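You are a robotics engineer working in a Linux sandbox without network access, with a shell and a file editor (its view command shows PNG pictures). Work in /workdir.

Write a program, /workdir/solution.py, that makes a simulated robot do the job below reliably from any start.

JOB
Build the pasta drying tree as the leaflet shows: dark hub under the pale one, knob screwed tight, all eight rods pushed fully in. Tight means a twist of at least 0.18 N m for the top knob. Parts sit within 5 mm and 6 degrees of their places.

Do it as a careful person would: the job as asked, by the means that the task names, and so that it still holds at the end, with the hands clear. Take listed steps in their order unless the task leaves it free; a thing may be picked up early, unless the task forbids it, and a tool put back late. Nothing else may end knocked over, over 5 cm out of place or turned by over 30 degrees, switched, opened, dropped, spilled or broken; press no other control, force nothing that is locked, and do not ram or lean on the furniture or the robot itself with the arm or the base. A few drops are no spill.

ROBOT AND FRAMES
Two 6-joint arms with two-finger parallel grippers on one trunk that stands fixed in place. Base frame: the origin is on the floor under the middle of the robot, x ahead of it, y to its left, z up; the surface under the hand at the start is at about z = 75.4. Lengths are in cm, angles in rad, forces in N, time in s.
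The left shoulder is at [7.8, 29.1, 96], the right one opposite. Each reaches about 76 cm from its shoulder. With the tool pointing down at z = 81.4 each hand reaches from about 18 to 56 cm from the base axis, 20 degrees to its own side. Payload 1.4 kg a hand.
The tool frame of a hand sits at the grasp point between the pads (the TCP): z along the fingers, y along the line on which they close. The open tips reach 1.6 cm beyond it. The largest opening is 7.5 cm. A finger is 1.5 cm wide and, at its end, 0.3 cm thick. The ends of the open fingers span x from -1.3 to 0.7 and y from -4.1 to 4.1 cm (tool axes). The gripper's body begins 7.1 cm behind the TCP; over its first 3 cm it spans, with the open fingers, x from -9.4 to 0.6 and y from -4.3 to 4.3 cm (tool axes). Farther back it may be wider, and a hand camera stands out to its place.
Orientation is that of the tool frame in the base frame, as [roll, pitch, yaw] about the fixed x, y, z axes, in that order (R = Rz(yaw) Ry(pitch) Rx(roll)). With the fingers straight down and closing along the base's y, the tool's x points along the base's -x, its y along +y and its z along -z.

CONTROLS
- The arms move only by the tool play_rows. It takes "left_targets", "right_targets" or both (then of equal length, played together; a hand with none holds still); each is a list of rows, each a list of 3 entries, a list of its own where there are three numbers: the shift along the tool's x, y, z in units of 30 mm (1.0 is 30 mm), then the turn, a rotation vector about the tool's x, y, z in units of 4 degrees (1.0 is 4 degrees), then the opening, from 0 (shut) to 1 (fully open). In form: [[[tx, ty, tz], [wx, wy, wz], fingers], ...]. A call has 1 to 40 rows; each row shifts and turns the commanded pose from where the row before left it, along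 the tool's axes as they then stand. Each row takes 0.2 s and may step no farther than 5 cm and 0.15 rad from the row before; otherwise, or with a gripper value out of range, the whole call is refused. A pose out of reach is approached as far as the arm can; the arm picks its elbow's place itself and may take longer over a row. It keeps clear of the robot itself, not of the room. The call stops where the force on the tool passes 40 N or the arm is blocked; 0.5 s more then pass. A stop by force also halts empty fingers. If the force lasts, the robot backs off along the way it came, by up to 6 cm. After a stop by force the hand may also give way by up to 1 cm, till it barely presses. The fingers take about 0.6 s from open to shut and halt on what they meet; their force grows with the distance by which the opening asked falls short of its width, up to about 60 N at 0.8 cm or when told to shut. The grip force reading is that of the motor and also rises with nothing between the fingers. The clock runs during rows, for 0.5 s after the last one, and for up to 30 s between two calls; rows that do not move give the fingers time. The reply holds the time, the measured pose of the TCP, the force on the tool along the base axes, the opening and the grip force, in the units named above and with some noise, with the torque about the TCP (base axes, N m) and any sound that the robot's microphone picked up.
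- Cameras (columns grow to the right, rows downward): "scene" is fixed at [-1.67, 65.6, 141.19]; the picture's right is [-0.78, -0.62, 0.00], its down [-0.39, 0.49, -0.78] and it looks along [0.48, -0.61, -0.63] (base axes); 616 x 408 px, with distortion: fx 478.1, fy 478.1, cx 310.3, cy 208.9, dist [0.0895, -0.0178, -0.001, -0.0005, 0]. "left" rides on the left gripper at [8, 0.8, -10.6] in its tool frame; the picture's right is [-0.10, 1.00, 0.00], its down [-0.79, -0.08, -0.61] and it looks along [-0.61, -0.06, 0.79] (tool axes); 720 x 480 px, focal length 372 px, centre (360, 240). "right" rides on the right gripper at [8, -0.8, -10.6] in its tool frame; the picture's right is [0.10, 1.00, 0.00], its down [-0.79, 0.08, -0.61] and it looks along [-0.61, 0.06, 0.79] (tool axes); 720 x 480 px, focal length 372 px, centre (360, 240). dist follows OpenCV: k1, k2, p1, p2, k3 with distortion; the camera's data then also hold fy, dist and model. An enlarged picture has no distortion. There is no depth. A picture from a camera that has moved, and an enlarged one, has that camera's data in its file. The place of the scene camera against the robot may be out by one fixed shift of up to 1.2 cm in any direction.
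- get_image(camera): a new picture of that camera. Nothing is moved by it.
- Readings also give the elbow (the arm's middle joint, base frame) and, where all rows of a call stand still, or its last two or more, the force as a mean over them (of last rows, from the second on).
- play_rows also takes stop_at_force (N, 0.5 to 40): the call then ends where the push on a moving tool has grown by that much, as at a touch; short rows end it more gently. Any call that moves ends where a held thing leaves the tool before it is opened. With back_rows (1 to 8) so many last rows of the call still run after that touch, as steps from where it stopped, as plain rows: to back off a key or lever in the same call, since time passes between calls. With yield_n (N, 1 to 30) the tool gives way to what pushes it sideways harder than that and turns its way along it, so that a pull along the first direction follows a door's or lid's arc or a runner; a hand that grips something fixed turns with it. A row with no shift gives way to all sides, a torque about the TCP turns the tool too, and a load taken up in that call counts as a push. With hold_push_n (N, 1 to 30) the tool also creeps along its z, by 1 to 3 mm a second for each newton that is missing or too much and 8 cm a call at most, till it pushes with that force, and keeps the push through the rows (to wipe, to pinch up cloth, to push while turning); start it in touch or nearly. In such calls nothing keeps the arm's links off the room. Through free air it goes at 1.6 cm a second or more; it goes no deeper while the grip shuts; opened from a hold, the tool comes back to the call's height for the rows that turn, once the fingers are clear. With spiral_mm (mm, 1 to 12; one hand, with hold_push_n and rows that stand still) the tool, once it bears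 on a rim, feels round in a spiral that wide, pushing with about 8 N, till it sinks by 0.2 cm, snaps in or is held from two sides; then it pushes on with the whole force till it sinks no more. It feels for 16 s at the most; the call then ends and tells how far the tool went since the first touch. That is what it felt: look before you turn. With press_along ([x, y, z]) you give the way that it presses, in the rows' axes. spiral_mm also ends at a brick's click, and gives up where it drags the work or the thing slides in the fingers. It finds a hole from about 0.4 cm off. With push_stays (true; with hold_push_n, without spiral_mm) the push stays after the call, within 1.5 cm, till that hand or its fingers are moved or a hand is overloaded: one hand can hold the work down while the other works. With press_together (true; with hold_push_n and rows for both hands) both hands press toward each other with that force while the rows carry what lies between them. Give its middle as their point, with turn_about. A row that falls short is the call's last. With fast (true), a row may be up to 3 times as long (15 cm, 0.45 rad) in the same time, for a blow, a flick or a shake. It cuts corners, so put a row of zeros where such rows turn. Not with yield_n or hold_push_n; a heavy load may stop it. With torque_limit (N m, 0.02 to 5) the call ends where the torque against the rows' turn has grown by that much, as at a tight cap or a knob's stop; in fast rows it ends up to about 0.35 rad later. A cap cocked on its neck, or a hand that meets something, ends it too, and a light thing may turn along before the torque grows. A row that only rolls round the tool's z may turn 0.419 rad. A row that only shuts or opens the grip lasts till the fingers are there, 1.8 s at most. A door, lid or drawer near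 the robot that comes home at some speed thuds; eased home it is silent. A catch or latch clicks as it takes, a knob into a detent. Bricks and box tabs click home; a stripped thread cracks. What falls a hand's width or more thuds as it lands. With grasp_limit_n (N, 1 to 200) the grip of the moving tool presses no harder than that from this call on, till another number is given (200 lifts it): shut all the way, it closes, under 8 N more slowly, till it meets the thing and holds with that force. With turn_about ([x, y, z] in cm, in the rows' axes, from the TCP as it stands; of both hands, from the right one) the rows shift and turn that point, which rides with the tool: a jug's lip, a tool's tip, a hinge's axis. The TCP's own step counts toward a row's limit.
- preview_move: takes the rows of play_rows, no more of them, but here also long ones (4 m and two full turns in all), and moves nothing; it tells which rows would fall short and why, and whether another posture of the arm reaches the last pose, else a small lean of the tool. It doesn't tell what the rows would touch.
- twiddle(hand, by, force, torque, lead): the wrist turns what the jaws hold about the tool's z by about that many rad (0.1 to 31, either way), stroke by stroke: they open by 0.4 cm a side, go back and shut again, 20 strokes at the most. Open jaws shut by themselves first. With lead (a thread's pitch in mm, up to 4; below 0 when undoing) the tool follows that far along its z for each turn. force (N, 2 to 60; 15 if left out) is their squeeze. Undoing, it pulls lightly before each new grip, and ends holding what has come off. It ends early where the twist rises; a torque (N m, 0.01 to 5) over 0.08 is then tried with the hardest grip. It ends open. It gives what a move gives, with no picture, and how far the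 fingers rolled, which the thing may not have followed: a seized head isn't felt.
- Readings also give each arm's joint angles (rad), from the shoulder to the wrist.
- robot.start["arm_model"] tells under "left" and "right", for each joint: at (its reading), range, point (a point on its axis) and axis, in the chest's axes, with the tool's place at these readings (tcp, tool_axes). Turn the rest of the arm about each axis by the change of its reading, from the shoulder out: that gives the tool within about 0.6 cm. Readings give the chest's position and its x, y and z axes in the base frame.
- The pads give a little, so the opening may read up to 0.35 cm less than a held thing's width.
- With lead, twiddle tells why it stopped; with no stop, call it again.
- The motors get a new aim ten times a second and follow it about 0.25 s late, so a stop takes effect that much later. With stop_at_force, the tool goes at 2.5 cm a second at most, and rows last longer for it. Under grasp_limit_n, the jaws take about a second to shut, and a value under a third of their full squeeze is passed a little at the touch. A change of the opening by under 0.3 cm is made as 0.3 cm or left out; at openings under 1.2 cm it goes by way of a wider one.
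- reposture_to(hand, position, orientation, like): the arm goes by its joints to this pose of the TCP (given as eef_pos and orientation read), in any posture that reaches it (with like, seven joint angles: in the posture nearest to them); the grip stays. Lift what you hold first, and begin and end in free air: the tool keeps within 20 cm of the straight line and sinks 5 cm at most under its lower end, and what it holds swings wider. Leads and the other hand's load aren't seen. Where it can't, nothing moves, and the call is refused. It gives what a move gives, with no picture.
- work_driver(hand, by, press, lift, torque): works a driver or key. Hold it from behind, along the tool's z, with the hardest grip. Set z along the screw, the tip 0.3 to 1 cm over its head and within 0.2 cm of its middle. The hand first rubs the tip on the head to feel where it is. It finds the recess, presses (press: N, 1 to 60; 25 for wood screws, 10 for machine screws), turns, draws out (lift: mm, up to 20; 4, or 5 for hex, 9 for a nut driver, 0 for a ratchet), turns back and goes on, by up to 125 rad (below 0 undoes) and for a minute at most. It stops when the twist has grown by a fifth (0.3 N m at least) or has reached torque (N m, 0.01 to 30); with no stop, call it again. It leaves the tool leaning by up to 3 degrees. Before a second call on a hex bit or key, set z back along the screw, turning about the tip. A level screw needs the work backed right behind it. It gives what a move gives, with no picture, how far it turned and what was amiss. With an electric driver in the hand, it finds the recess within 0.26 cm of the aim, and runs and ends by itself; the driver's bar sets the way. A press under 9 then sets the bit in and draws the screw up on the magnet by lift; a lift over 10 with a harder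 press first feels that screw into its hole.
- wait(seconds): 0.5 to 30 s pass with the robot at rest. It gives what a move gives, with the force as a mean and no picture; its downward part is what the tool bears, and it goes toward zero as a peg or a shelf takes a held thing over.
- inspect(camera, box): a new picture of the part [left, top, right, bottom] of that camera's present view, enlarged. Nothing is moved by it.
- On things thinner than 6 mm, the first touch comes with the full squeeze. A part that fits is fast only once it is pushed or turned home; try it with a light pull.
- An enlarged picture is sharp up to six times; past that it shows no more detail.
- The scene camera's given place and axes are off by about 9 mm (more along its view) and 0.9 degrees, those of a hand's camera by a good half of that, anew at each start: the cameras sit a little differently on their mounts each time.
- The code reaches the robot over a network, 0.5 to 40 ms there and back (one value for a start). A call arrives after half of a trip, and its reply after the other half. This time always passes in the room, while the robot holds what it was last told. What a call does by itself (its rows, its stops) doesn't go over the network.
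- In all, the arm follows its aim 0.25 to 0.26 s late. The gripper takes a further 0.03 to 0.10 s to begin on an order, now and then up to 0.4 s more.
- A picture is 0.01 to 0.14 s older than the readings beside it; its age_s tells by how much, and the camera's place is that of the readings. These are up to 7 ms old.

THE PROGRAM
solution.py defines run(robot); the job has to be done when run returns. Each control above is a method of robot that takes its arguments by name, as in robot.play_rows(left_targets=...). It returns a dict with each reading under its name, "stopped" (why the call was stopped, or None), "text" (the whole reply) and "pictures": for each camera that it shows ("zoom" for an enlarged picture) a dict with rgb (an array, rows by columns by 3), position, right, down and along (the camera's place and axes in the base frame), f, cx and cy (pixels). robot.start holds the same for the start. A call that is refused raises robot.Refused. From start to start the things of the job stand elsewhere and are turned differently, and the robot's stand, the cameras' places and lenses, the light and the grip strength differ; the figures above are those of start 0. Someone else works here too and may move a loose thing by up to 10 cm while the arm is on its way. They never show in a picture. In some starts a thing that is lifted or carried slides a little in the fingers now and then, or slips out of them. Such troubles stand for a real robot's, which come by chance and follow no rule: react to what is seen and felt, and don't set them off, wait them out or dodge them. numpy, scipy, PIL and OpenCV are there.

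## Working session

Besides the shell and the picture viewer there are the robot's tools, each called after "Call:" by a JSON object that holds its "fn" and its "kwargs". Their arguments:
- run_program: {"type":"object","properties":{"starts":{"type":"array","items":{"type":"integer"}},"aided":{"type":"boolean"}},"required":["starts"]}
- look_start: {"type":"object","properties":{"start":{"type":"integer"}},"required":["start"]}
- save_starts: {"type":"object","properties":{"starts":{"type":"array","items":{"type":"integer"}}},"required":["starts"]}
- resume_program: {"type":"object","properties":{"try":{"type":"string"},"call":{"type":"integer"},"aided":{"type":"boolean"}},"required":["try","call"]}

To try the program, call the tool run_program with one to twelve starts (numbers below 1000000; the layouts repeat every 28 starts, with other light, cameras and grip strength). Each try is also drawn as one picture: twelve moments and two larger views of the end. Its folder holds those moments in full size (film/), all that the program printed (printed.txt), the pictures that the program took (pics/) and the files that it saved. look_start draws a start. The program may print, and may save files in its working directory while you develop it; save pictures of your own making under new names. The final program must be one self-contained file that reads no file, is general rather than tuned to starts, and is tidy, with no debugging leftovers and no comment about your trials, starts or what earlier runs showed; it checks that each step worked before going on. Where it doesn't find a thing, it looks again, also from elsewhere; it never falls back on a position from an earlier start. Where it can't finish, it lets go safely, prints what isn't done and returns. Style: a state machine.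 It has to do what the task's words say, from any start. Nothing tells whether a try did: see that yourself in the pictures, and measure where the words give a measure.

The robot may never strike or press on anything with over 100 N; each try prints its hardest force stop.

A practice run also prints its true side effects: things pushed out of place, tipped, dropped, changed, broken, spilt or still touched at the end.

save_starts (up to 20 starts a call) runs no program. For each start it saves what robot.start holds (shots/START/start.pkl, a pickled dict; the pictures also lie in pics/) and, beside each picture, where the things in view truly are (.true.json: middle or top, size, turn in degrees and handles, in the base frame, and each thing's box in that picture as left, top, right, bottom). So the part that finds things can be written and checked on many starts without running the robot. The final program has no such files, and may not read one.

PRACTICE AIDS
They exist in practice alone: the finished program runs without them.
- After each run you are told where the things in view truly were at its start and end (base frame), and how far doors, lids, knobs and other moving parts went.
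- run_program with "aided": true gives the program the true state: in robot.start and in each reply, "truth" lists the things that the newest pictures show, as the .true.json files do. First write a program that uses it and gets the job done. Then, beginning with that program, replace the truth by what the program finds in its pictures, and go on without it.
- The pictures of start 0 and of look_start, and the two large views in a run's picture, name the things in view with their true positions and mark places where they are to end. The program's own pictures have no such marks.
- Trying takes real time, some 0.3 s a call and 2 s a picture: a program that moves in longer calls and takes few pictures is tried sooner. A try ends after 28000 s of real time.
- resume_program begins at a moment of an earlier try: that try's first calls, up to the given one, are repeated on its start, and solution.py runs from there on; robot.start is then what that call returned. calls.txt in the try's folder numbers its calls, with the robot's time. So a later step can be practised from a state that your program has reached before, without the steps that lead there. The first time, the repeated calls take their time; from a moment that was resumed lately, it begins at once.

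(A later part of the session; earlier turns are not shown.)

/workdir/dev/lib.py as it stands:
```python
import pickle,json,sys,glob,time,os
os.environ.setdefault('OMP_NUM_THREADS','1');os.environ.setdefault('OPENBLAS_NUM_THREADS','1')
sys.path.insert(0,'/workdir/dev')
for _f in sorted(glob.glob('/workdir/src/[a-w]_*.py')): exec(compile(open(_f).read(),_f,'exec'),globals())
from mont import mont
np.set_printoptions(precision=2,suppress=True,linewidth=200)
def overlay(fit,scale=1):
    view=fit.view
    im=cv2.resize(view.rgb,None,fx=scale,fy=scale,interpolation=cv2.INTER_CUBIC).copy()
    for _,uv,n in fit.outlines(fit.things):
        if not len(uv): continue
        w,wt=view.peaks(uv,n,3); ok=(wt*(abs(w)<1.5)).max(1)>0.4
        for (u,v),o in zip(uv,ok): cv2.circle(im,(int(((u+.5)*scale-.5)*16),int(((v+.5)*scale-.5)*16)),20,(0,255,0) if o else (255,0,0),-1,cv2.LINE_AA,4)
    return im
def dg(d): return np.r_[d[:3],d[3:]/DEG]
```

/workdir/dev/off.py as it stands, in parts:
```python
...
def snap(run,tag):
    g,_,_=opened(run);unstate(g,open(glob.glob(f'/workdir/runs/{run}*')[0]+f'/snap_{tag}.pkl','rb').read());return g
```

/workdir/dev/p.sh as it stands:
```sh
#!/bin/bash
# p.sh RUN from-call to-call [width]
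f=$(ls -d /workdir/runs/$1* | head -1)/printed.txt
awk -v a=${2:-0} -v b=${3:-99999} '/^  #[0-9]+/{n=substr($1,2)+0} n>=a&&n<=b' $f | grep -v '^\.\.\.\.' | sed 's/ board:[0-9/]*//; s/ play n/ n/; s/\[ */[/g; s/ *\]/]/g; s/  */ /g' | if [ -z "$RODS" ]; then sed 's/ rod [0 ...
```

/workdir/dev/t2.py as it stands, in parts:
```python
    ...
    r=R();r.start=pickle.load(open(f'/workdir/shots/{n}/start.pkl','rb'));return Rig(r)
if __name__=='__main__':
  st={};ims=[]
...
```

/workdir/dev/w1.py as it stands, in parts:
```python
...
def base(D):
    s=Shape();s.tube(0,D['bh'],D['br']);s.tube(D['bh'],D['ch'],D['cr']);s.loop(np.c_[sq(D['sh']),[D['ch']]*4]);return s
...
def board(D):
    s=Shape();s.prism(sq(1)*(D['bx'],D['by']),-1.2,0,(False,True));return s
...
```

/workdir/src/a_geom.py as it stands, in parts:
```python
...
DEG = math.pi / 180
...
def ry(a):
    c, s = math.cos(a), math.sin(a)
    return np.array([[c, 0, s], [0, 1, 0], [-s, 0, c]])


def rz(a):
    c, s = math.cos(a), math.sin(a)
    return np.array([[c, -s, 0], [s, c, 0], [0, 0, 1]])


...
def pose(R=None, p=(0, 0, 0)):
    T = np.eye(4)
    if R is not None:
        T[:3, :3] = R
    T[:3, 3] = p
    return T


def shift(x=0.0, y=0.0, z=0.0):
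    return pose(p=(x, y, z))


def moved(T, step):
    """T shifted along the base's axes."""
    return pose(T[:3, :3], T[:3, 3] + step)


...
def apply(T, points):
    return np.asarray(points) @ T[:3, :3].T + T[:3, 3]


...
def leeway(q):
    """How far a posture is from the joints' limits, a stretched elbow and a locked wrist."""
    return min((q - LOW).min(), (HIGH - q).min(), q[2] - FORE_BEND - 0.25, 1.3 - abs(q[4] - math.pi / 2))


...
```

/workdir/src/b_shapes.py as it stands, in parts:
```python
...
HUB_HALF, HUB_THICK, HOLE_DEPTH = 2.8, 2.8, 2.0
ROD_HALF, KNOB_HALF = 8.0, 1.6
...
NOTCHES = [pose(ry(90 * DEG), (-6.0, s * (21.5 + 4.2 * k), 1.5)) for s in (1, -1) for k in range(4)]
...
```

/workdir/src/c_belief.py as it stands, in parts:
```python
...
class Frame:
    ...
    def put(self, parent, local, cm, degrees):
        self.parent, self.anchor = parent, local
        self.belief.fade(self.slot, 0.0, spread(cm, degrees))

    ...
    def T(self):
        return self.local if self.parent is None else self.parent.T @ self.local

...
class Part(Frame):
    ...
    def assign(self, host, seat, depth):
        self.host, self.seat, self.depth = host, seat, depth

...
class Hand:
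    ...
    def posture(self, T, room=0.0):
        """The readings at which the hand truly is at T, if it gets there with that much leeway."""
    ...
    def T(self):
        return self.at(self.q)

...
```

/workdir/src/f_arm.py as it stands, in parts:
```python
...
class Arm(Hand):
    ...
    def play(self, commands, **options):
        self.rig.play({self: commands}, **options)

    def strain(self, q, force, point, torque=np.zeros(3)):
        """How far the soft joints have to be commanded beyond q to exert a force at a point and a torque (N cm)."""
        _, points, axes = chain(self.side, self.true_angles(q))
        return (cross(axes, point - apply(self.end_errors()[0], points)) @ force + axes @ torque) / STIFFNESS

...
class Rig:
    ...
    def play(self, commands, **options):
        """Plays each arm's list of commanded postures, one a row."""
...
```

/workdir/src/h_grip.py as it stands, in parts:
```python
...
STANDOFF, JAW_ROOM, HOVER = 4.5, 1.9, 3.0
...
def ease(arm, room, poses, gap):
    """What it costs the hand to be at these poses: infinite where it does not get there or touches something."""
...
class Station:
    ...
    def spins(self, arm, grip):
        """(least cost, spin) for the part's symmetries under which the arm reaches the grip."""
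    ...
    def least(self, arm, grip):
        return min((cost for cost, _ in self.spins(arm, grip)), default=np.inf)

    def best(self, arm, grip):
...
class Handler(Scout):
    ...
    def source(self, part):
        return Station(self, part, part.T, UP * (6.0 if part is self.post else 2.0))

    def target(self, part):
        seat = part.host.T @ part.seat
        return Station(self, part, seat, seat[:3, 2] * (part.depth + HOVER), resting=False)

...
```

```bash
cd /workdir && dev/p.sh 019_start18 0 9999 260 | grep -vE "^ #[0-9]+ t.* n[0-9]+ p.* g[0-9.]+ [0-9]+ *$" | awk '/TRUTH/{if($0==last)next; last=$0} {print}' | cut -c1-220 | head -130
```

```text
restored; clock 559.9 559.9
 #258 t561.2 L wait n0 p[25.84 31.63 100.68] lag[0.05 0.17 -0.27 0.15 0.08 0.05] F[-0.1 0.8 0.] M[0.04 0.01 0.] g7.45 0 {'seconds': 0.5} 
 #258 t561.2 R wait n0 p[42.36 3.33 106.61] lag[-0.5 0.24 -0.44 0.67 -0.61 -0.37] F[-5.8 -0.3 -1.6] M[-0.05 -0.02 -0.01] g5.12 0 {'seconds': 0.5} 
[{'name': 'top knob', 'centre': [43.0, 3.0, 106.6], 'size': [3.2, 3.2, 3.2], 'yaw': -53.0, 'tilt': 0, 'foot_top_z': [105.0, 108.2]}]
 #260 t567.0 R n1 p[42.41 3.41 106.99] lag[-0.29 -0.14 -0.13 0.74 0.08 -0.45] F[-0.5 -1.2 0.7] M[0. -0.04 -0.02] g3.12 12 {'grasp_limit_n': 8} 
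 N 8 az 88 W [1.08 -1.56 1.27 -52.58 13.64 42.86] lag [0.04 -0.04 -0.06 0.24 0.34 0.14]
 TRUTH [('squa', [43.1, 3.0, 92.0], -92.0, 0), ('top ', [43.2, 2.9, 106.6], -67.0, 0), ('marb', [43.0, 3.0, 78.9], -90.0, 0)]
 N 8 az 73 W [-1.14 -2.28 -0.17 18.66 -13.9 -7.67] lag [0.06 -0.05 -0.09 0.28 0.18 0.28]
 TRUTH [('squa', [43.1, 3.0, 92.0], -92.0, 0), ('top ', [43.1, 2.9, 106.5], -82.0, 0), ('marb', [43.0, 3.0, 78.9], -90.0, 0)]
 N 8 az 58 W [0.25 -1.03 0.94 -23.87 19.29 10.13] lag [0.09 -0.01 -0.03 0.23 0.36 0.23]
 TRUTH [('squa', [43.1, 3.0, 92.0], -92.0, 0), ('top ', [43.1, 2.9, 106.5], -97.0, 0), ('marb', [43.0, 3.0, 78.9], -90.0, 0)]
 N 8 az 43 W [-1.62 -2.35 -0.47 27.9 -21.69 -0.13] lag [0.11 -0.03 -0.09 0.42 0.22 0.44]
 TRUTH [('squa', [43.1, 3.0, 92.0], -92.0, 0), ('top ', [43.1, 3.0, 106.5], -112.0, 0), ('marb', [43.0, 3.0, 78.9], -90.0, 0)]
 N 8 az 28 W [-0.73 -3.11 -0.96 44.21 -23.69 36.73] lag [0.14 -0.03 -0.03 -0. 0.16 0.42]
 TRUTH [('squa', [43.1, 3.0, 92.0], -92.0, 0), ('top ', [43.1, 3.0, 106.5], -127.0, 0), ('marb', [43.0, 3.0, 78.9], -90.0, 0)]
 N 8 az 13 W [-0.79 -2.55 -0.71 33.18 -15.12 29.42] lag [0.16 -0.01 -0.05 0.12 0.22 0.46]
 TRUTH [('squa', [43.1, 3.0, 92.0], -92.0, 0), ('top ', [43.2, 2.9, 106.5], -142.0, 0), ('marb', [43.0, 3.0, 78.9], -90.0, 0)]
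 N 8 az -2 W [0.87 1.36 1.74 -13.2 103.02 -57.79] lag [0.17 0.07 -0.03 0. 0.4 0.4]
 TRUTH [('squa', [43.1, 2.9, 92.0], -92.0, 0), ('top ', [43.1, 2.9, 106.5], -158.0, 0), ('marb', [43.0, 3.0, 78.9], -90.0, 0)]
 N 8 az -17 W [1.42 8.6 5.09 -81.72 238.57 -306.71] lag [0.2 0.14 -0.01 -0.04 0.39 0.23]
 TRUTH [('squa', [43.0, 2.9, 92.0], -92.0, 0), ('top ', [43.0, 2.8, 106.5], -173.0, 0), ('marb', [43.0, 3.0, 78.9], -90.0, 0)]
 #271 look right f372 hand[0. 0.03 -0.04 0.02 -0.2 -0.01] dark hub:64/84 pale hub:98/118 knob:18/28 | pale hub[0. -0.06 -0.01 0.19 0.08 -0.2]
 TRUTH [('squa', [43.0, 3.0, 92.0], -91.0, 0), ('top ', [43.0, 3.0, 106.5], -173.0, 0), ('marb', [43.0, 3.0, 78.9], -90.0, 0)]
 stroke 0 [0.02 -0. -0.04 -0.03 -0.05 0.]
[{'name': 'top knob', 'centre': [43.0, 3.0, 106.5], 'size': [3.2, 3.2, 3.2], 'yaw': -173.0, 'tilt': 0, 'foot_top_z': [104.9, 108.1]}]
 #273 t587.2 L wait n0 p[25.84 31.63 100.68] lag[0.05 0.17 -0.27 0.15 0.08 0.05] F[-0.5 0.2 -0.3] M[-0.01 0.01 0.01] g7.45 0 {'seconds': 0.5} 
 #273 t587.2 R wait n0 p[42.52 3.33 107.06] lag[-0.5 -0.28 0.55 0.1 -0.18 -0.08] F[-3.3 -0.5 -1.7] M[0.04 0.01 -0.02] g5.12 0 {'seconds': 0.5} 
SNAP s0 call 273 clock 587.2
 #275 t592.9 R n1 p[42.47 3.29 106.86] lag[-0.28 -0.12 -0.37 0.77 0.01 -0.22] F[2. -0.2 -0.2] M[0.02 0.03 0.] g3.12 12 {'grasp_limit_n': 8} 
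 N 8 az 88 W [4.8 -0.22 3.73 -136.36 72.68 119.84] lag [-0.08 -0.05 -0.03 0.03 -0. 0.18]
 TRUTH [('squa', [43.1, 3.0, 92.0], -91.0, 0), ('top ', [43.2, 3.0, 106.5], 173.0, 0), ('marb', [43.0, 3.0, 78.9], -90.0, 0)]
 N 8 az 73 W [-1.98 -2.63 -0.84 61.25 -28.25 -24.01] lag [-0.07 -0.05 -0.07 0.2 -0.39 0.23]
 TRUTH [('squa', [43.1, 3.0, 92.0], -92.0, 0), ('top ', [43.2, 3.0, 106.5], 158.0, 0), ('marb', [43.0, 3.0, 78.9], -90.0, 0)]
 N 8 az 58 W [-0.88 -1.69 0.05 18.57 -7.34 -4.62] lag [-0.05 -0.05 -0.02 0.36 -0.28 0.33]
 TRUTH [('squa', [43.1, 3.0, 92.0], -92.0, 0), ('top ', [43.2, 3.0, 106.5], 143.0, 0), ('marb', [43.0, 3.0, 78.9], -90.0, 0)]
 N 8 az 43 W [1.33 0.1 2.12 -41.01 61.92 3.59] lag [-0.05 -0.07 -0.01 0.41 -0.03 0.55]
 TRUTH [('squa', [43.1, 3.0, 92.0], -92.0, 0), ('top ', [43.2, 3.1, 106.5], 129.0, 0), ('marb', [43.0, 3.0, 78.9], -90.0, 0)]
 N 8 az 28 W [0.79 -0.18 1.34 -16.02 46.6 -2.04] lag [-0.01 -0.03 0.01 0.29 -0.13 0.53]
 TRUTH [('squa', [43.1, 3.0, 92.0], -91.0, 0), ('top ', [43.2, 3.0, 106.5], 113.0, 0), ('marb', [43.0, 3.0, 78.9], -90.0, 0)]
 N 8 az 13 W [2.91 3.27 3.6 -63.66 152.75 -64.6] lag [-0.02 0.01 0.08 0.31 0.07 0.55]
 TRUTH [('squa', [43.1, 3.0, 92.0], -92.0, 0), ('top ', [43.2, 2.9, 106.5], 98.0, 0), ('marb', [43.0, 3.0, 78.9], -90.0, 0)]
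 N 8 az -2 W [-0.94 -2.24 -0.38 30.61 -9.23 19.51] lag [0.05 -0.04 -0.02 0.25 -0.16 0.82]
 TRUTH [('squa', [43.1, 3.0, 92.0], -91.0, 1), ('top ', [43.3, 3.0, 106.5], 83.0, 1), ('marb', [43.0, 3.0, 78.9], -90.0, 0)]
 N 8 az -17 W [-1.93 -12.95 -6.59 135.67 -264.8 371.19] lag [0.03 -0.03 0.06 0.03 -0.25 0.74]
 TRUTH [('squa', [43.1, 3.0, 92.0], -92.0, 0), ('top ', [43.1, 3.0, 106.5], 68.0, 0), ('marb', [43.0, 3.0, 78.9], -90.0, 0)]
 #286 look right f372 hand[0.01 0.01 -0.02 0.05 -0.17 -0.07] dark hub:62/82 pale hub:96/119 knob:20/28 | pale hub[0. -0.05 -0. 0.2 0.01 -0.49]
 TRUTH [('squa', [43.0, 3.0, 92.0], -92.0, 0), ('top ', [43.0, 3.0, 106.5], 68.0, 0), ('marb', [43.0, 3.0, 78.9], -90.0, 0)]
 stroke 1 [0.03 -0. -0.06 -0.08 -0.06 -0.]
[{'name': 'top knob', 'centre': [43.0, 3.0, 106.5], 'size': [3.2, 3.2, 3.2], 'yaw': 68.0, 'tilt': 0, 'foot_top_z': [104.9, 108.1]}]
 #288 t613.3 L wait n0 p[25.84 31.62 100.68] lag[0.05 0.17 -0.27 0.15 0.08 0.05] F[0.6 -0.1 0.6] M[-0.03 -0.03 -0.04] g7.45 0 {'seconds': 0.5} 
 #288 t613.3 R wait n0 p[42.37 3.21 107.23] lag[-0.42 0.3 -0.22 0.49 -0.33 -0.15] F[-4. -0.2 -1.] M[-0.04 0. -0.04] g5.12 0 {'seconds': 0.5} 
SNAP s1 call 288 clock 613.3
 #290 t619.0 R n1 p[42.45 3.25 107.25] lag[-0.26 -0.39 0.81 -0.44 -0.13 0.19] F[-0.1 -0.8 -0.4] M[-0.01 -0.03 0.02] g3.1 11 {'grasp_limit_n': 8} 
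 N 8 az 88 W [-9.99 -3.83 -5.74 257.1 -138.16 -238.74] lag [0.3 -0.13 -0.05 1.01 0.36 0.47]
 TRUTH [('squa', [43.1, 3.0, 92.0], -92.0, 0), ('top ', [43.1, 3.1, 106.5], 62.0, 0), ('marb', [43.0, 3.0, 78.9], -90.0, 0)]
 N 8 az 73 W [-4.8 -2.5 -2.24 83.32 -76.39 -87.2] lag [0.31 -0.16 -0.02 1.13 0.5 0.33]
 TRUTH [('squa', [43.0, 3.0, 92.0], -92.0, 0), ('top ', [43.1, 3.0, 106.5], 62.0, 0), ('marb', [43.0, 3.0, 78.9], -90.0, 0)]
 N 8 az 58 W [-1.25 -1.97 -0.14 11.3 -10.36 -7.96] lag [0.4 -0.15 -0.04 0.6 0.72 0.33]
 TRUTH [('squa', [43.0, 3.0, 92.0], -92.0, 0), ('top ', [43.0, 3.0, 106.5], 62.0, 0), ('marb', [43.0, 3.0, 78.9], -90.0, 0)]
 N 8 az 43 W [0.45 -2.42 -0.18 22.79 11.6 31.54] lag [0.4 -0.22 0.04 0.26 0.64 0.28]
 N 8 az 28 W [-1.57 -3.24 -1.41 48.78 -41.27 26.02] lag [0.42 -0.19 0. 0.52 0.5 0.08]
 TRUTH [('squa', [43.0, 3.0, 92.0], -92.0, 0), ('top ', [42.9, 3.0, 106.5], 62.0, 0), ('marb', [43.0, 3.0, 78.9], -90.0, 0)]
 N 8 az 13 W [-0.43 -1.82 0.46 16.52 37.52 13.23] lag [0.43 -0.14 -0.03 0.27 0.8 -0.02]
 N 8 az -2 W [-1.62 -2.61 -1.1 32.19 -29.5 35.25] lag [0.45 -0.04 -0.08 0.12 0.44 -0.4]
 TRUTH [('squa', [42.9, 3.0, 92.0], -92.0, 1), ('top ', [42.8, 3.0, 106.5], 62.0, 1), ('marb', [43.0, 3.0, 78.9], -90.0, 0)]
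 N 8 az -17 W [-0.39 2.28 1.74 -17.93 95.92 -115.79] lag [0.41 -0.02 -0.06 -0.02 0.6 -0.53]
 TRUTH [('squa', [42.8, 3.0, 92.0], -91.0, 1), ('top ', [42.5, 3.1, 106.5], 63.0, 1), ('marb', [43.0, 3.0, 78.9], -90.0, 0)]
 #301 look right f372 hand[-0. -0.02 0.02 0.08 -0.11 -0.02] dark hub:61/80 pale hub:114/127 knob:21/27 | pale hub[0.01 0.04 0. 0.12 0.01 2.03]
 TRUTH [('squa', [43.0, 3.0, 92.0], -90.0, 0), ('top ', [43.0, 3.0, 106.5], 64.0, 0), ('marb', [43.0, 3.0, 78.9], -90.0, 0)]
 stroke 2 [0.03 -0.01 -0.07 -0.15 -0.05 0.]
[{'name': 'top knob', 'centre': [43.0, 3.0, 106.5], 'size': [3.2, 3.2, 3.2], 'yaw': 64.0, 'tilt': 0, 'foot_top_z': [104.9, 108.1]}]
 #303 t639.4 L wait n0 p[25.84 31.62 100.68] lag[0.05 0.18 -0.28 0.14 0.08 0.05] F[0.1 0.7 1.2] M[-0.03 0.02 -0.02] g7.45 0 {'seconds': 0.5} 
 #303 t639.4 R wait n0 p[42.29 3.33 107.16] lag[-0.54 0.6 -0.85 1.1 -0.62 -0.87] F[-6.2 -1.1 -2.5] M[-0.03 -0.02 -0.03] g5.15 0 {'seconds': 0.5} 
SNAP s2 call 303 clock 639.4
 #305 t645.1 R n1 p[42.51 3.24 107.2] lag[-0.17 -0.14 0.18 0.47 -0.11 -0.68] F[10. 2. 4.9] M[-0.08 0.08 -0.02] g3.12 10 {'grasp_limit_n': 8} 
 N 8 az 88 W [-5.15 -2.39 -2.53 109.67 -66.67 -123.89] lag [0.29 -0.2 -0.05 0.93 0.73 0.57]
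 TRUTH [('squa', [43.0, 3.0, 92.0], -92.0, 0), ('top ', [43.0, 3.0, 106.5], 62.0, 0), ('marb', [43.0, 3.0, 78.9], -90.0, 0)]
 N 8 az 73 W [-4.28 -2.04 -2.03 64.94 -65.5 -77.82] lag [0.32 -0.15 0.04 0.92 0.72 0.4]
 N 8 az 58 W [-0.15 -2.04 0.13 4.44 10.76 9.99] lag [0.38 -0.24 -0.02 0.5 0.88 0.66]
 N 8 az 43 W [-0.28 -1.15 -0.01 2.48 9.98 -2.11] lag [0.38 -0.2 0.08 0.71 0.87 0.46]
 N 8 az 28 W [-0.33 -0.61 0.16 -3.59 19.53 -10.77] lag [0.44 -0.16 0.08 0.82 0.9 0.21]
 N 8 az 13 W [1.42 1.93 1.81 -43.42 99.68 -51.25] lag [0.44 -0.18 0.14 0.98 0.89 -0.2]
 TRUTH [('squa', [43.0, 3.0, 92.0], -92.0, 0), ('top ', [43.1, 3.1, 106.5], 62.0, 0), ('marb', [43.0, 3.0, 78.9], -90.0, 0)]
 N 8 az -2 W [-0.62 -3.12 -1.77 44.59 -25.14 43.53] lag [0.5 -0.1 0.19 0.31 0.69 -0.11]
 TRUTH [('squa', [43.0, 3.0, 92.0], -92.0, 0), ('top ', [43.1, 3.0, 106.5], 62.0, 0), ('marb', [43.0, 3.0, 78.9], -90.0, 0)]
 N 8 az -17 W [0.15 0.12 -0.21 4.22 48.25 -49.74] lag [0.53 -0.02 0.22 0.28 0.66 -0.46]
 TRUTH [('squa', [43.0, 3.0, 92.0], -92.0, 0), ('top ', [43.0, 3.0, 106.5], 61.0, 0), ('marb', [43.0, 3.0, 78.9], -90.0, 0)]
 #316 look right f372 hand[-0.01 -0.01 0.02 0.09 -0.13 -0.01] dark hub:34/52 pale hub:97/118 knob:22/28 | pale hub[-0. 0.04 0. 0.14 0.03 -1.82]
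 TRUTH [('squa', [43.0, 3.0, 92.0], -92.0, 0), ('top ', [43.0, 3.0, 106.5], 62.0, 0), ('marb', [43.0, 3.0, 78.9], -90.0, 0)]
 stroke 3 [0.04 -0.01 -0.08 -0.2 -0.03 -0.]
[{'name': 'top knob', 'centre': [43.0, 3.0, 106.5], 'size': [3.2, 3.2, 3.2], 'yaw': 62.0, 'tilt': 0, 'foot_top_z': [104.9, 108.1]}]
 #318 t664.4 L wait n0 p[25.84 31.62 100.68] lag[0.05 0.18 -0.28 0.14 0.08 0.05] F[0.1 0. 0.3] M[0. 0.01 -0.01] g7.45 0 {'seconds': 0.5} 
 #318 t664.4 R wait n0 p[42.13 3.33 106.97] lag[-0.6 0.59 -0.94 1.08 -0.68 -0.88] F[-5.6 -0.5 -2.6] M[-0.01 -0.03 -0.02] g5.1 0 {'seconds': 0.5} 
SNAP s3 call 318 clock 664.4
 #320 t669.9 R n1 p[42.28 3.32 107.15] lag[-0.36 -0.15 0.41 -0.02 -0.27 -0.33] F[0.7 0.1 1.4] M[0.01 0.08 0.03] g3.1 17 {'grasp_limit_n': 14} 
 N 14 az 88 W [0.15 -1.94 0.31 -12.86 3.08 6.4] lag [0.26 -0.26 -0.17 0.84 0.68 0.63]
 TRUTH [('squa', [43.0, 3.0, 92.0], -92.0, 0), ('top ', [43.0, 3.0, 106.5], 59.0, 0), ('marb', [43.0, 3.0, 78.9], -90.0, 0)]
 N 14 az 73 W [-5.45 -3.53 -2.81 104.35 -88.14 -89.55] lag [0.31 -0.18 -0.13 1.15 0.59 0.43]
 N 14 az 58 W [-0.93 -2.27 -0.54 22.49 -9.98 -1.87] lag [0.38 -0.21 -0.07 0.7 0.75 0.59]
 TRUTH [('squa', [43.0, 3.0, 92.0], -92.0, 0), ('top ', [43.0, 3.1, 106.5], 58.0, 0), ('marb', [43.0, 3.0, 78.9], -90.0, 0)]
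 N 14 az 43 W [-1.3 -1.68 -0.42 19.11 -4.48 -14.68] lag [0.43 -0.2 -0.05 1.04 0.88 0.96]
 TRUTH [('squa', [43.0, 3.0, 92.0], -92.0, 0), ('top ', [43.0, 3.0, 106.5], 57.0, 0), ('marb', [43.0, 3.0, 78.9], -90.0, 0)]
 N 14 az 28 W [-2.73 -3.73 -1.41 54.04 -41.09 16.05] lag [0.5 -0.2 -0.15 0.78 0.88 0.47]
 TRUTH [('squa', [42.9, 3.0, 92.0], -92.0, 1), ('top ', [42.8, 2.9, 106.5], 56.0, 1), ('marb', [43.0, 3.0, 78.9], -90.0, 0)]
 N 14 az 13 W [-0.67 0.14 0.61 -12.69 43.82 -27.45] lag [0.53 -0.09 -0.11 0.69 0.89 -0.32]
 TRUTH [('squa', [42.8, 2.9, 92.0], -91.0, 1), ('top ', [42.5, 2.9, 106.5], 57.0, 1), ('marb', [43.0, 3.0, 78.9], -90.0, 0)]
 N 14 az -2 W [0.11 4.47 2.94 -50.28 171.78 -141.61] lag [0.58 0.02 -0.19 0.43 0.83 -0.53]
 TRUTH [('squa', [42.7, 3.0, 92.0], -91.0, 2), ('top ', [42.3, 2.9, 106.5], 58.0, 2), ('marb', [43.0, 3.0, 78.9], -90.0, 0)]
 N 14 az -17 W [-2.58 -9.03 -5.87 93.38 -208.28 269.84] lag [0.59 0.11 -0.22 -0.31 0.44 -0.61]
 TRUTH [('squa', [42.6, 3.0, 92.0], -90.0, 2), ('top ', [42.2, 3.1, 106.5], 58.0, 2), ('marb', [43.0, 3.0, 78.9], -90.0, 0)]
 #331 look right f372 hand[-0.02 -0.01 0.03 0.09 -0.12 0.01] dark hub:57/80 pale hub:112/129 knob:21/29 | pale hub[-0.03 0.06 -0.01 0.11 0.03 1.9]
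 TRUTH [('squa', [43.0, 3.0, 92.0], -90.0, 0), ('top ', [43.0, 3.0, 106.5], 58.0, 0), ('marb', [43.0, 3.0, 78.9], -90.0, 0)]
 stroke 4 [0.04 -0.01 -0.09 -0.28 0.03 0.]
[{'name': 'top knob', 'centre': [43.0, 3.0, 106.5], 'size': [3.2, 3.2, 3.2], 'yaw': 58.0, 'tilt': 0, 'foot_top_z': [104.9, 108.1]}]
 #333 t688.8 L wait n0 p[25.84 31.64 100.68] lag[0.03 0.18 -0.28 0.14 0.02 0.04] F[-0.3 1.9 0.] M[0. -0.02 -0.02] g7.45 0 {'seconds': 0.5} 
 #333 t688.8 R wait n0 p[42.24 3.32 107.03] lag[-0.56 0.37 -0.32 0.43 -0.61 -0.42] F[-7.1 -0.7 -2.3] M[-0.02 -0.05 -0.03] g5.08 0 {'seconds': 0.5} 
SNAP s4 call 333 clock 688.8
 #337 t701.5 R n1 p[42.41 3.35 106.93] lag[-0.35 -0.09 -0.24 0.61 -0.02 -0.41] F[-4.7 -0.5 0.] M[0.09 -0.06 0.03] g3.12 18 {'grasp_limit_n': 22} 
 N 22 az 88 W [-5.85 -2.3 -2.24 120.11 -75.55 -147.02] lag [0.04 -0.16 -0.09 1.08 0.45 0.33]
 TRUTH [('squa', [43.0, 3.0, 92.0], -92.0, 0), ('top ', [43.0, 2.9, 106.5], 56.0, 0), ('marb', [43.0, 3.0, 78.9], -90.0, 0)]
 N 22 az 73 W [2.46 0.58 2.59 -91.19 52.64 32.2] lag [0.02 -0.22 0.02 0.79 0.43 0.52]
 TRUTH [('squa', [43.0, 3.0, 92.0], -92.0, 0), ('top ', [42.9, 2.9, 106.5], 56.0, 0), ('marb', [43.0, 3.0, 78.9], -90.0, 0)]
 N 22 az 58 W [0.4 -0.9 1.12 -21.01 24.02 2.54] lag [0.07 -0.2 -0.02 0.71 0.31 0.61]
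 TRUTH [('squa', [43.0, 3.0, 92.0], -92.0, 0), ('top ', [43.0, 3.0, 106.5], 56.0, 0), ('marb', [43.0, 3.0, 78.9], -90.0, 0)]
 N 22 az 43 W [0.86 -0.54 0.75 -7.54 29.96 0.64] lag [0.05 -0.21 0.07 0.79 0.14 0.83]
 TRUTH [('squa', [43.0, 3.1, 92.0], -92.0, 0), ('top ', [43.0, 3.1, 106.5], 56.0, 0), ('marb', [43.0, 3.0, 78.9], -90.0, 0)]
 N 22 az 28 W [0.75 0.33 1.42 -24.76 50.81 -18.85] lag [0.1 -0.17 0.04 0.91 0.26 0.65]
 TRUTH [('squa', [43.0, 3.0, 92.0], -92.0, 0), ('top ', [42.9, 3.0, 106.5], 56.0, 0), ('marb', [43.0, 3.0, 78.9], -90.0, 0)]
 N 22 az 13 W [0.57 2.56 2.73 -55.16 105.04 -73.32] lag [0.21 -0.11 -0.07 1.11 0.43 0.27]
 TRUTH [('squa', [42.9, 3.0, 92.0], -92.0, 0), ('top ', [42.9, 3.0, 106.5], 55.0, 0), ('marb', [43.0, 3.0, 78.9], -90.0, 0)]
```

```bash
cd /workdir && dev/p.sh 019_start18 345 9999 260 | grep -E "TRUTH|^ N |stroke|SNAP|crack|sound|heard" | awk '/TRUTH/{if($0==last)next; last=$0} {print}' | sed "s/ W \[[^]]*\]//; s/TRUTH//" | cut -c1-170; echo; dev/p.sh 019_start18 350 378 200 | grep "^ #.* R n"
```

```text
 N 22 az -17 lag [0.45 0.07 -0.17 -0.1 0.73 -0.15]
  [('squa', [42.8, 3.0, 92.0], -92.0, 1), ('top ', [42.6, 3.0, 106.5], 52.0, 1), ('marb', [43.0, 3.0, 78.9], -90.0, 0)]
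  [('squa', [43.0, 3.0, 92.0], -90.0, 0), ('top ', [43.0, 3.0, 106.5], 54.0, 0), ('marb', [43.0, 3.0, 78.9], -90.0, 0)]
 stroke 5 [0.05 -0.01 -0.09 -0.32 0.06 -0.]
SNAP s5 call 350 clock 722.4
 N 35 az 88 lag [0.16 -0.2 -0.07 0.97 0.73 0.6]
  [('squa', [43.0, 3.0, 92.0], -92.0, 0), ('top ', [43.0, 3.0, 106.5], 52.0, 0), ('marb', [43.0, 3.0, 78.9], -90.0, 0)]
 N 35 az 73 lag [0.19 -0.26 -0.06 1.05 0.26 0.78]
  [('squa', [43.0, 3.0, 92.0], -92.0, 0), ('top ', [42.9, 3.1, 106.5], 51.0, 0), ('marb', [43.0, 3.0, 78.9], -90.0, 0)]
 N 35 az 58 lag [0.3 -0.24 -0.04 1.17 0.39 0.99]
  [('squa', [42.9, 3.0, 92.0], -92.0, 0), ('top ', [42.9, 3.0, 106.5], 51.0, 0), ('marb', [43.0, 3.0, 78.9], -90.0, 0)]
 N 35 az 43 lag [0.33 -0.33 -0.03 0.99 0.68 0.82]
  [('squa', [42.9, 3.0, 92.0], -92.0, 1), ('top ', [42.7, 3.0, 106.5], 44.0, 1), ('marb', [43.0, 3.0, 78.9], -90.0, 0)]
 N 35 az 28 lag [0.36 -0.31 -0.04 1.49 0.93 0.89]
  [('squa', [42.8, 2.9, 92.0], -92.0, 1), ('top ', [42.5, 2.9, 106.5], 44.0, 1), ('marb', [43.0, 3.0, 78.9], -90.0, 0)]
 N 35 az 13 lag [0.42 -0.19 -0.08 1.19 0.78 0.72]
  [('squa', [42.7, 2.9, 92.0], -92.0, 1), ('top ', [42.3, 2.9, 106.5], 45.0, 1), ('marb', [43.0, 3.0, 78.9], -90.0, 0)]
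 N 35 az -2 lag [0.48 -0.03 -0.16 0.93 0.72 0.17]
  [('squa', [42.6, 3.0, 92.0], -91.0, 2), ('top ', [42.2, 3.0, 106.5], 45.0, 2), ('marb', [43.0, 3.0, 78.9], -90.0, 0)]
 N 35 az -17 lag [0.51 0.32 -0.05 0.27 0.32 0.67]
  [('squa', [42.1, 2.7, 92.0], -98.0, 2), ('top ', [41.8, 3.0, 106.5], 37.0, 2), ('marb', [42.4, 2.5, 78.9], -97.0, 0)]
  [('squa', [42.5, 2.5, 92.0], -97.0, 0), ('top ', [42.5, 2.5, 106.5], 38.0, 0), ('marb', [42.4, 2.5, 78.9], -97.0, 0)]
 stroke 6 [0.05 -0.01 -0.1 -0.37 0.07 -0.]
SNAP s6 call 365 clock 747.7
 N 60 az 88 lag [0.23 -0.42 -0.1 1.5 0.46 0.47]
  [('squa', [42.5, 2.5, 92.0], -99.0, 0), ('top ', [42.6, 2.6, 106.5], 34.0, 0), ('marb', [42.4, 2.5, 78.9], -97.0, 0)]
 N 60 az 73 lag [0.27 -0.61 -0.13 2.7 0.66 1.51]
  [('squa', [42.4, 2.5, 92.0], -99.0, 0), ('top ', [42.3, 2.6, 106.5], 28.0, 0), ('marb', [42.4, 2.5, 78.9], -97.0, 0)]
 N 60 az 58 lag [0.29 -0.45 -0.15 2.35 0.73 1.87]
  [('squa', [42.3, 2.5, 92.0], -100.0, 0), ('top ', [42.2, 2.5, 106.5], 24.0, 0), ('marb', [42.4, 2.5, 78.9], -97.0, 0)]
 N 60 az 43 lag [0.3 -0.39 -0.15 2.28 0.61 2.04]
  [('squa', [42.2, 2.4, 92.0], -101.0, 1), ('top ', [42.0, 2.4, 106.5], 22.0, 1), ('marb', [42.3, 2.4, 78.9], -99.0, 0)]
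 N 60 az 28 lag [0.16 -0.39 0.34 2.02 -0.12 2.]
  [('squa', [41.3, 2.4, 92.0], -116.0, 1), ('top ', [41.3, 2.6, 106.5], 7.0, 1), ('marb', [41.2, 2.3, 78.9], -114.0, 0)]
 N 60 az 13 lag [0.21 -0.92 0.34 2.96 -0.28 1.55]
  [('squa', [41.0, 3.8, 92.0], -130.0, 1), ('top ', [41.1, 3.7, 106.5], -7.0, 1), ('marb', [40.8, 3.8, 78.9], -128.0, 0)]
 N 60 az -2 lag [0.07 -1.08 0.72 3.26 -0.9 1.48]
  [('squa', [40.9, 4.4, 92.0], -137.0, 1), ('top ', [41.0, 4.3, 106.5], -15.0, 1), ('marb', [40.8, 4.5, 78.9], -134.0, 0)]
 N 60 az -17 lag [0.36 -0.46 0.13 0.9 0.17 -0.43]
  [('squa', [42.2, 4.1, 92.0], -154.0, 1), ('top ', [41.9, 3.8, 106.5], -33.0, 1), ('marb', [42.4, 4.3, 78.9], -152.0, 0)]
  [('squa', [42.4, 4.3, 92.0], -152.0, 0), ('top ', [42.4, 4.3, 106.5], -31.0, 0), ('marb', [42.4, 4.3, 78.9], -152.0, 0)]
 stroke 7 [0.05 -0.01 -0.1 -0.37 0.07 -0.]
SNAP s7 call 380 clock 773.4

 #351 t726.0 R n15 p[42.47 3.3 107.07] lag[-0.28 -0.21 0.04 0.55 -0.06 -0.48] F[0.3 0.2 -0.8] M[0.05 0.01 0.04] g5.12 0 
 #352 t727.7 R n1 p[42.41 3.22 107.13] lag[-0.22 0.07 -0.25 0.67 -0.08 -0.69] F[10.9 2.2 5.3] M[-0.17 0.05 -0.07] g3.08 35 {'grasp_limit_n': 35} 
 #353 t729.0 R n4 p[42.1 3.37 107.16] lag[-0.12 -0.58 0.19 0.53 1.34 0.29] F[3.9 1.2 1.] M[-0.02 0.08 0.28] g3.08 35 
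 #354 t730.4 R n4 p[41.93 3.46 107.18] lag[-0.2 -0.62 0.61 -0.07 1.2 0.6] F[3.3 -0.4 1.3] M[-0.02 0.06 0.29] g3.08 34 
 #355 t731.7 R n4 p[41.87 3.58 107.29] lag[-0.13 -0.64 0.72 0.12 1.4 0.71] F[3.4 1.4 1.5] M[-0.03 0.08 0.36] g3.05 34 
 #356 t733.0 R n4 p[41.76 3.76 107.33] lag[-0.29 -0.48 0.34 0.78 1.03 0.55] F[3.5 1. 1.3] M[-0.04 0.05 0.29] g3.08 34 
 #357 t734.3 R n4 p[41.79 3.9 107.36] lag[-0.04 0.28 -0.5 1.98 1.64 1.08] F[1.1 -2.3 0.3] M[-0.03 0.02 0.42] g3.0 31 
 #358 t736.2 R n4 p[41.92 3.92 107.4] lag[0.08 0.29 -0.36 2.09 1.32 1.42] F[0.2 -2.6 -0.5] M[0.02 -0.03 0.41] g2.95 33 
 #359 t737.5 R n4 p[42.06 3.86 107.43] lag[0.28 0.65 -0.89 2.95 0.99 1.76] F[1.6 -3.9 0.5] M[0.02 -0.01 0.41] g2.92 32 
 #360 t738.8 R n4 p[41.89 3.62 107.5] lag[0.21 1.21 -1.25 2.21 0.29 2.] F[2.3 3.2 2.9] M[0. 0.02 0.46] g2.95 33 
 #361 t739.5 R n1 p[41.93 3.64 107.5] lag[-0.24 -0.22 0.03 0.66 0.05 -0.01] F[0.8 -2.5 0.8] M[0. -0.08 0.33] g2.95 33 
 #362 t740.5 R n1 p[41.91 3.46 107.54] lag[-0.11 -0.22 0.29 -0.04 0.17 -0.02] F[1.3 1.5 0.6] M[0.01 -0.01 -0.02] g5.05 0 
 #364 t746.7 R n24 p[41.28 2.88 106.92] lag[-0.41 0.11 -0.21 0.5 -0.19 -0.58] F[-9.7 -1.9 -3.8] M[-0.03 -0.07 -0.09] g5.05 0 
 #366 t751.3 R n15 p[42.18 3.26 107.13] lag[-0.47 0.07 -0.19 0.53 -0.13 -0.31] F[8.5 1.2 2.9] M[-0.05 0.05 0.05] g5.05 0 
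 #367 t752.3 R n1 p[42.27 3.16 107.12] lag[-0.31 0.03 -0.17 0.51 -0.05 -0.25] F[1. -0.6 1.7] M[-0.06 0.01 -0.03] g3.08 60 {'grasp_limit_n': 60} 
 #368 t753.6 R n4 p[41.8 3.39 107.21] lag[-0.4 -0.49 0.55 -0.29 1.5 0.45] F[2.8 0. 1.1] M[-0.03 0. 0.32] g3.02 60 
 #369 t754.9 R n4 p[41.55 3.61 107.23] lag[-0.24 -0.56 0.46 0.13 2.94 1.38] F[3.5 0. 0.9] M[-0.07 0.1 0.72] g3.0 60 
 #370 t756.2 R n4 p[41.69 3.73 107.24] lag[-0.15 -0.58 0.32 0.81 2.65 1.64] F[3. 0.7 0.8] M[-0.05 0.05 0.6] g2.92 61 
 #371 t757.6 R n4 p[41.76 3.84 107.25] lag[-0.04 0.09 -0.15 1.45 2.6 2.03] F[3.1 -1.3 0.5] M[-0.1 0.06 0.76] g2.92 60 
 #372 t758.9 R n4 p[41.34 3.75 107.29] lag[-0.34 0.9 -0.44 0.43 2.07 1.93] F[-1.6 -4.6 0.1] M[0. -0.01 0.62] g2.92 60 
 #373 t760.2 R n4 p[41.3 4.51 107.33] lag[-0.63 0.49 0.05 0.99 2.69 1.84] F[-0.4 0.8 2.3] M[-0.16 -0.07 0.46] g2.92 61 
 #374 t761.5 R n4 p[41.14 4.92 107.34] lag[-0.99 0.58 0.17 1.37 2.76 2.28] F[-2.5 -3.4 0.] M[-0.05 -0.03 0.64] g2.92 60 
 #375 t762.9 R n4 p[41.92 4.36 107.41] lag[-0.29 0.42 -0.02 2.5 0.34 1.44] F[1.6 -5. -1.1] M[-0.11 -0.01 0.56] g2.92 60 
 #376 t763.6 R n1 p[41.99 4.53 107.46] lag[-0.41 -0.45 0.68 0.6 0.04 0.55] F[4. 11.3 4.5] M[-0.01 0.14 0.15] g2.92 60 
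 #377 t765.8 R n1 p[42.04 4.63 107.41] lag[-0.41 -0.63 0.83 0.89 0.12 1.02] F[0.9 -0.3 0.] M[-0.01 0. -0.03] g5.12 0 
```

```bash
cd /workdir
cat dev/off.py; cat dev/t10.py; cat build.sh
```

```text
"""Offline access to the state and picture at each view of a run: g,view=load(run,call)."""
from lib import *
exec(open('/workdir/dev/harness.py').read().split('def run(robot)')[0].replace('Scout.examine=examine','').replace('Rig.call=call',''))
class Still:
    class Refused(Exception): pass
@functools.lru_cache(None)
def opened(run):
    d=glob.glob(f'/workdir/runs/{run}*')[0];views={}
    with open(d+'/views.pkl','rb') as f:
        while True:
            try: v=pickle.load(f);views[v[0]]=v
            except EOFError: break
    r=Still();r.start=pickle.load(open(d+'/start.pkl','rb'));cls=[c for c in globals().values() if isinstance(c,type) and issubclass(c,Rig)]
    g=max(cls,key=lambda c:len(c.__mro__))(r)
    files=[f for f in sorted(glob.glob(d+'/pics/*.png'),key=lambda f:int(os.path.basename(f).split('_')[0])) if not os.path.basename(f).startswith('000_')]
    return g,views,files
def load(run,call):
    g,views,files=opened(run);_,side,pic,blob,truth=views[call];unstate(g,zlib.decompress(blob));i=sorted(views).index(call)
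    for f in files[i:]+files[:i]:
        rgb=np.ascontiguousarray(cv2.imread(f)[...,::-1])
        if zlib.crc32(rgb.tobytes())==pic['rgb']: break
    else: raise KeyError('no picture')
    g.truth=truth
    return g,g.view(getattr(g,side) if side else None,dict(pic,rgb=rgb))
def show(ims,cols=2,w=720,labels=None): mont(ims,'/tmp/a.jpg',cols=cols,w=w,labels=labels or [str(i) for i in range(len(ims))])
def snap(run,tag):
    g,_,_=opened(run);unstate(g,open(glob.glob(f'/workdir/runs/{run}*')[0]+f'/snap_{tag}.pkl','rb').read());return g
from off import *
def why(g,p):
    src,tg=g.source(p),g.target(p);print(p.name,dg(offset(np.eye(4),p.local)),[ (a.belief.x[a.joints][:6]/DEG) for a in g.arms])
    for a in g.arms:
        for st,n in ((src,'src'),(tg,'tgt')):
            print(a.side,n,' '.join(f"{round(math.degrees(math.atan2(gr[0,2],-gr[2,2])))}:{st.least(a,gr):.1f}/{st.best(a,gr)[0]:.1f}" for _,gr in p.kind.grips if st.least(a,gr)<np.inf))
g=snap('015_start26','post');why(g,g.hubs[0])
g,v=load('015_start18',115);g.spot(v,g.knob);why(g,g.knob)
#!/bin/bash
# build.sh [experiment files...]: with none, the final program
cd /workdir
if [ $# -eq 0 ]; then cat src/*.py > solution.py; else cat src/*.py dev/harness.py $(for x in "$@"; do echo dev/$x.py; done) > solution.py; fi
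python3 -m py_compile solution.py && wc -l solution.py
```

```bash
cd /workdir && cat > dev/t11.py <<'E'
from off import *
def world(bx,by,yaw=0):
    g=snap('019_start18','s5');g.belief.x[:]=0
    for a in g.arms: a.q=a.rest.copy();a.aimed=a.q.copy();a.gap=7.5
    g.board.put(None,shift(bx-1,by,76.6),.01,.01);g.base.put(g.board,pose(rz(yaw*DEG),(1,0,0)),.01,.01)
    for p in [g.post,*g.hubs,g.knob]: p.put(p.host,p.seat,.01,.01)
    for r,n in zip(g.rods,NOTCHES): r.put(g.board,n,.01,.01)
    return g
def hole(k): return pose(rz(k*90*DEG))@pose(ry(90*DEG),(HUB_HALF-HOLE_DEPTH+ROD_HALF,0,0))
def desc(grip): return f"t{round(math.degrees(math.atan2(grip[0,2],-grip[2,2])))}z{apply(grip,(0,0,0))[2]:.0f}"
if __name__=='__main__':
  for bx,by in eval(sys.argv[1]):
    g=world(bx,by);print('LAYOUT',bx,by)
    for h in g.hubs:
        for k in range(4):
            d=(h.T@hole(k))[:3,2];line=f" {h.name[:4]} {round(math.degrees(math.atan2(d[1],d[0]))):5d}"
            for a,rod in ((g.left,g.rods[0]),(g.right,g.rods[4])):
                rod.assign(h,hole(k),HOLE_DEPTH);src,tg=g.source(rod),g.target(rod);opts=[]
                for c,grip in rod.kind.grips:
                    if abs(apply(grip,(0,0,.4))[0])>.01: continue
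                    if tg.least(a,grip)==np.inf or src.best(a,grip)[0]==np.inf: continue
                    for _,(spin,_) in tg.spins(a,grip):
                        tool=tg.T@spin@grip;q=a.posture(tool);w=a.strain(q,-d,apply(tg.T,(0,0,-8)))
                        opts.append((np.abs(w).max()/DEG,leeway(q+20*w),tool,spin@grip,q))
                opts.sort(key=lambda o:o[0]);good=[]
                for o in opts:
                    if o[1]>0 and ease(a,tg.room,[o[2],moved(o[2],tg.lift),o[2]@shift(z=-STANDOFF)],2.9)<1.5: good.append(o);break
                line+=f" | {a.side[0]} n{len(opts):4d} "+(f"wind {good[0][0]:.2f} {desc(good[0][3]):8s} z{good[0][2][:3,2]} lee{leeway(good[0][4]):.2f}" if good else ' '*46)
            print(line)
E
cd dev && time python3 t11.py "[(43,3),(58,3),(38,-7),(48,13)]"
```

```text
LAYOUT 43 3
 dark     0 | l n 211 wind 0.76 t132z3   z[ 0.41 -0.79 -0.46] lee0.57 | r n 212 wind 0.76 t106z-4  z[ 0.14  0.86 -0.5 ] lee0.46
 dark    90 | l n 356 wind 0.76 t42z-3   z[ 0.   -0.74 -0.67] lee0.47 | r n 234 wind 0.73 t90z-4   z[ 0.87 -0.   -0.5 ] lee0.42
 dark   180 | l n 299 wind 0.58 t38z-1   z[ 0.74  0.33 -0.58] lee0.31 | r n 301 wind 0.62 t41z-1   z[ 0.74 -0.17 -0.65] lee0.40
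 dark   -90 | l n 253 wind 0.71 t74z-3   z[ 0.86  0.14 -0.5 ] lee0.36 | r n 318 wind 0.68 t42z-3   z[ 0.    0.74 -0.67] lee0.57
 pale    45 | l n 354 wind 0.81 t81z0    z[ 0.25 -0.45 -0.86] lee0.35 | r n 120                                               
 pale   135 | l n 259 wind 0.61 t24z2    z[ 0.12 -0.94 -0.33] lee0.15 | r n 396 wind 0.87 t31z-1   z[ 0.92  0.01 -0.38] lee0.20
 pale  -135 | l n 454 wind 0.88 t46z-1   z[ 0.73  0.18 -0.66] lee0.23 | r n 262 wind 0.61 t24z-3   z[ 0.94  0.12 -0.33] lee0.43
 pale   -45 | l n 153 wind 0.78 t141z-4  z[ 0.89  0.14 -0.42] lee0.35 | r n 376 wind 0.87 t79z2    z[ 0.4   0.59 -0.7 ] lee0.84
LAYOUT 58 3
 dark     0 | l n  80 wind 0.90 t158z-4  z[ 0.53 -0.82 -0.22] lee0.53 | r n  61 wind 0.91 t-158z-4 z[0.53 0.82 0.22] lee0.17
 dark    90 | l n 309 wind 0.80 t38z-3   z[ 0.33 -0.74 -0.58] lee0.62 | r n 216 wind 0.90 t-119z3  z[0.96 0.14 0.26] lee0.36
 dark   180 | l n 231 wind 0.70 t32z4    z[ 0.74 -0.47 -0.47] lee1.00 | r n 216 wind 0.68 t32z-1   z[ 0.74  0.47 -0.47] lee1.12
 dark   -90 | l n 245 wind 0.87 t106z3   z[ 0.86 -0.14 -0.5 ] lee0.11 | r n 277 wind 0.77 t38z-3   z[ 0.33  0.74 -0.58] lee0.63
 pale    45 | l n 279 wind 0.87 t74z-3   z[ 0.51 -0.7  -0.5 ] lee0.51 | r n  14                                               
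 pale   135 | l n 212 wind 0.60 t24z4    z[ 0.12 -0.94 -0.33] lee0.11 | r n 354 wind 0.83 t24z4    z[ 0.94 -0.12 -0.33] lee0.31
 pale  -135 | l n 380 wind 0.84 t32z4    z[ 0.86  0.19 -0.47] lee0.38 | r n 188 wind 0.61 t24z4    z[ 0.12  0.94 -0.33] lee0.18
 pale   -45 | l n  40                                                | r n 294 wind 0.91 t106z3   z[ 0.7   0.51 -0.5 ] lee0.29
LAYOUT 38 -7
 dark     0 | l n 241 wind 0.72 t90z-4   z[-0.   -0.87 -0.5 ] lee0.43 | r n 203 wind 0.74 t132z-4  z[ 0.41  0.79 -0.46] lee0.55
 dark    90 | l n 303 wind 0.61 t41z-1   z[-0.17 -0.74 -0.65] lee0.43 | r n 239 wind 0.72 t90z-4   z[ 0.87 -0.   -0.5 ] lee0.43
 dark   180 | l n 324 wind 0.69 t42z-3   z[ 0.74 -0.   -0.67] lee0.56 | r n 250 wind 0.69 t49z-1   z[ 0.64 -0.2  -0.74] lee0.40
 dark   -90 | l n 212 wind 0.76 t120z1   z[ 0.83 -0.28 -0.48] lee0.54 | r n 328 wind 0.81 t106z3   z[ 0.86 -0.14 -0.5 ] lee0.53
 pale    45 | l n 399 wind 0.87 t46z-3   z[-0.18 -0.73 -0.66] lee0.21 | r n 153 wind 0.78 t141z-4  z[-0.14  0.89 -0.42] lee0.19
 pale   135 | l n 263 wind 0.61 t24z-3   z[ 0.12 -0.94 -0.33] lee0.45 | r n 415 wind 0.89 t81z2    z[ 0.45  0.25 -0.86] lee0.59
 pale  -135 | l n 378 wind 0.86 t81z0    z[ 0.45 -0.25 -0.86] lee0.35 | r n 208 wind 0.67 t31z-1   z[-0.01  0.92 -0.38] lee0.13
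 pale   -45 | l n 127                                                | r n 328 wind 0.76 t81z2    z[ 0.25  0.45 -0.86] lee0.40
LAYOUT 48 13
 dark     0 | l n 194 wind 0.80 t132z-4  z[ 0.41 -0.79 -0.46] lee0.42 | r n 170 wind 0.87 t-119z3  z[0.14 0.96 0.26] lee0.36
 dark    90 | l n 433 wind 0.82 t38z4    z[ 0.33 -0.74 -0.58] lee0.29 | r n 162 wind 0.87 t-119z3  z[0.96 0.14 0.26] lee0.36
 dark   180 | l n 308 wind 0.56 t24z-3   z[ 0.74  0.58 -0.33] lee0.08 | r n 269 wind 0.65 t41z-3   z[ 0.74  0.17 -0.65] lee0.56
 dark   -90 | l n 306 wind 0.73 t79z-1   z[ 0.7   0.14 -0.7 ] lee0.66 | r n 264 wind 0.63 t42z0    z[ 0.    0.74 -0.67] lee0.23
 pale    45 | l n 295 wind 0.74 t79z-3   z[ 0.4  -0.59 -0.7 ] lee0.66 | r n  11                                               
 pale   135 | l n 281 wind 0.62 t32z2    z[ 0.19 -0.86 -0.47] lee0.23 | r n 389 wind 0.86 t31z0    z[ 0.92  0.01 -0.38] lee0.17
 pale  -135 | l n 414 wind 0.83 t38z4    z[ 0.76  0.29 -0.58] lee0.31 | r n 203 wind 0.61 t24z-3   z[ 0.12  0.94 -0.33] lee0.45
 pale   -45 | l n 178 wind 0.73 t141z-4  z[ 0.89  0.14 -0.42] lee0.54 | r n 396 wind 0.86 t31z2    z[ 0.01  0.92 -0.38] lee0.17
real	0m31.828s
user	0m31.522s
sys	0m0.094s
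```

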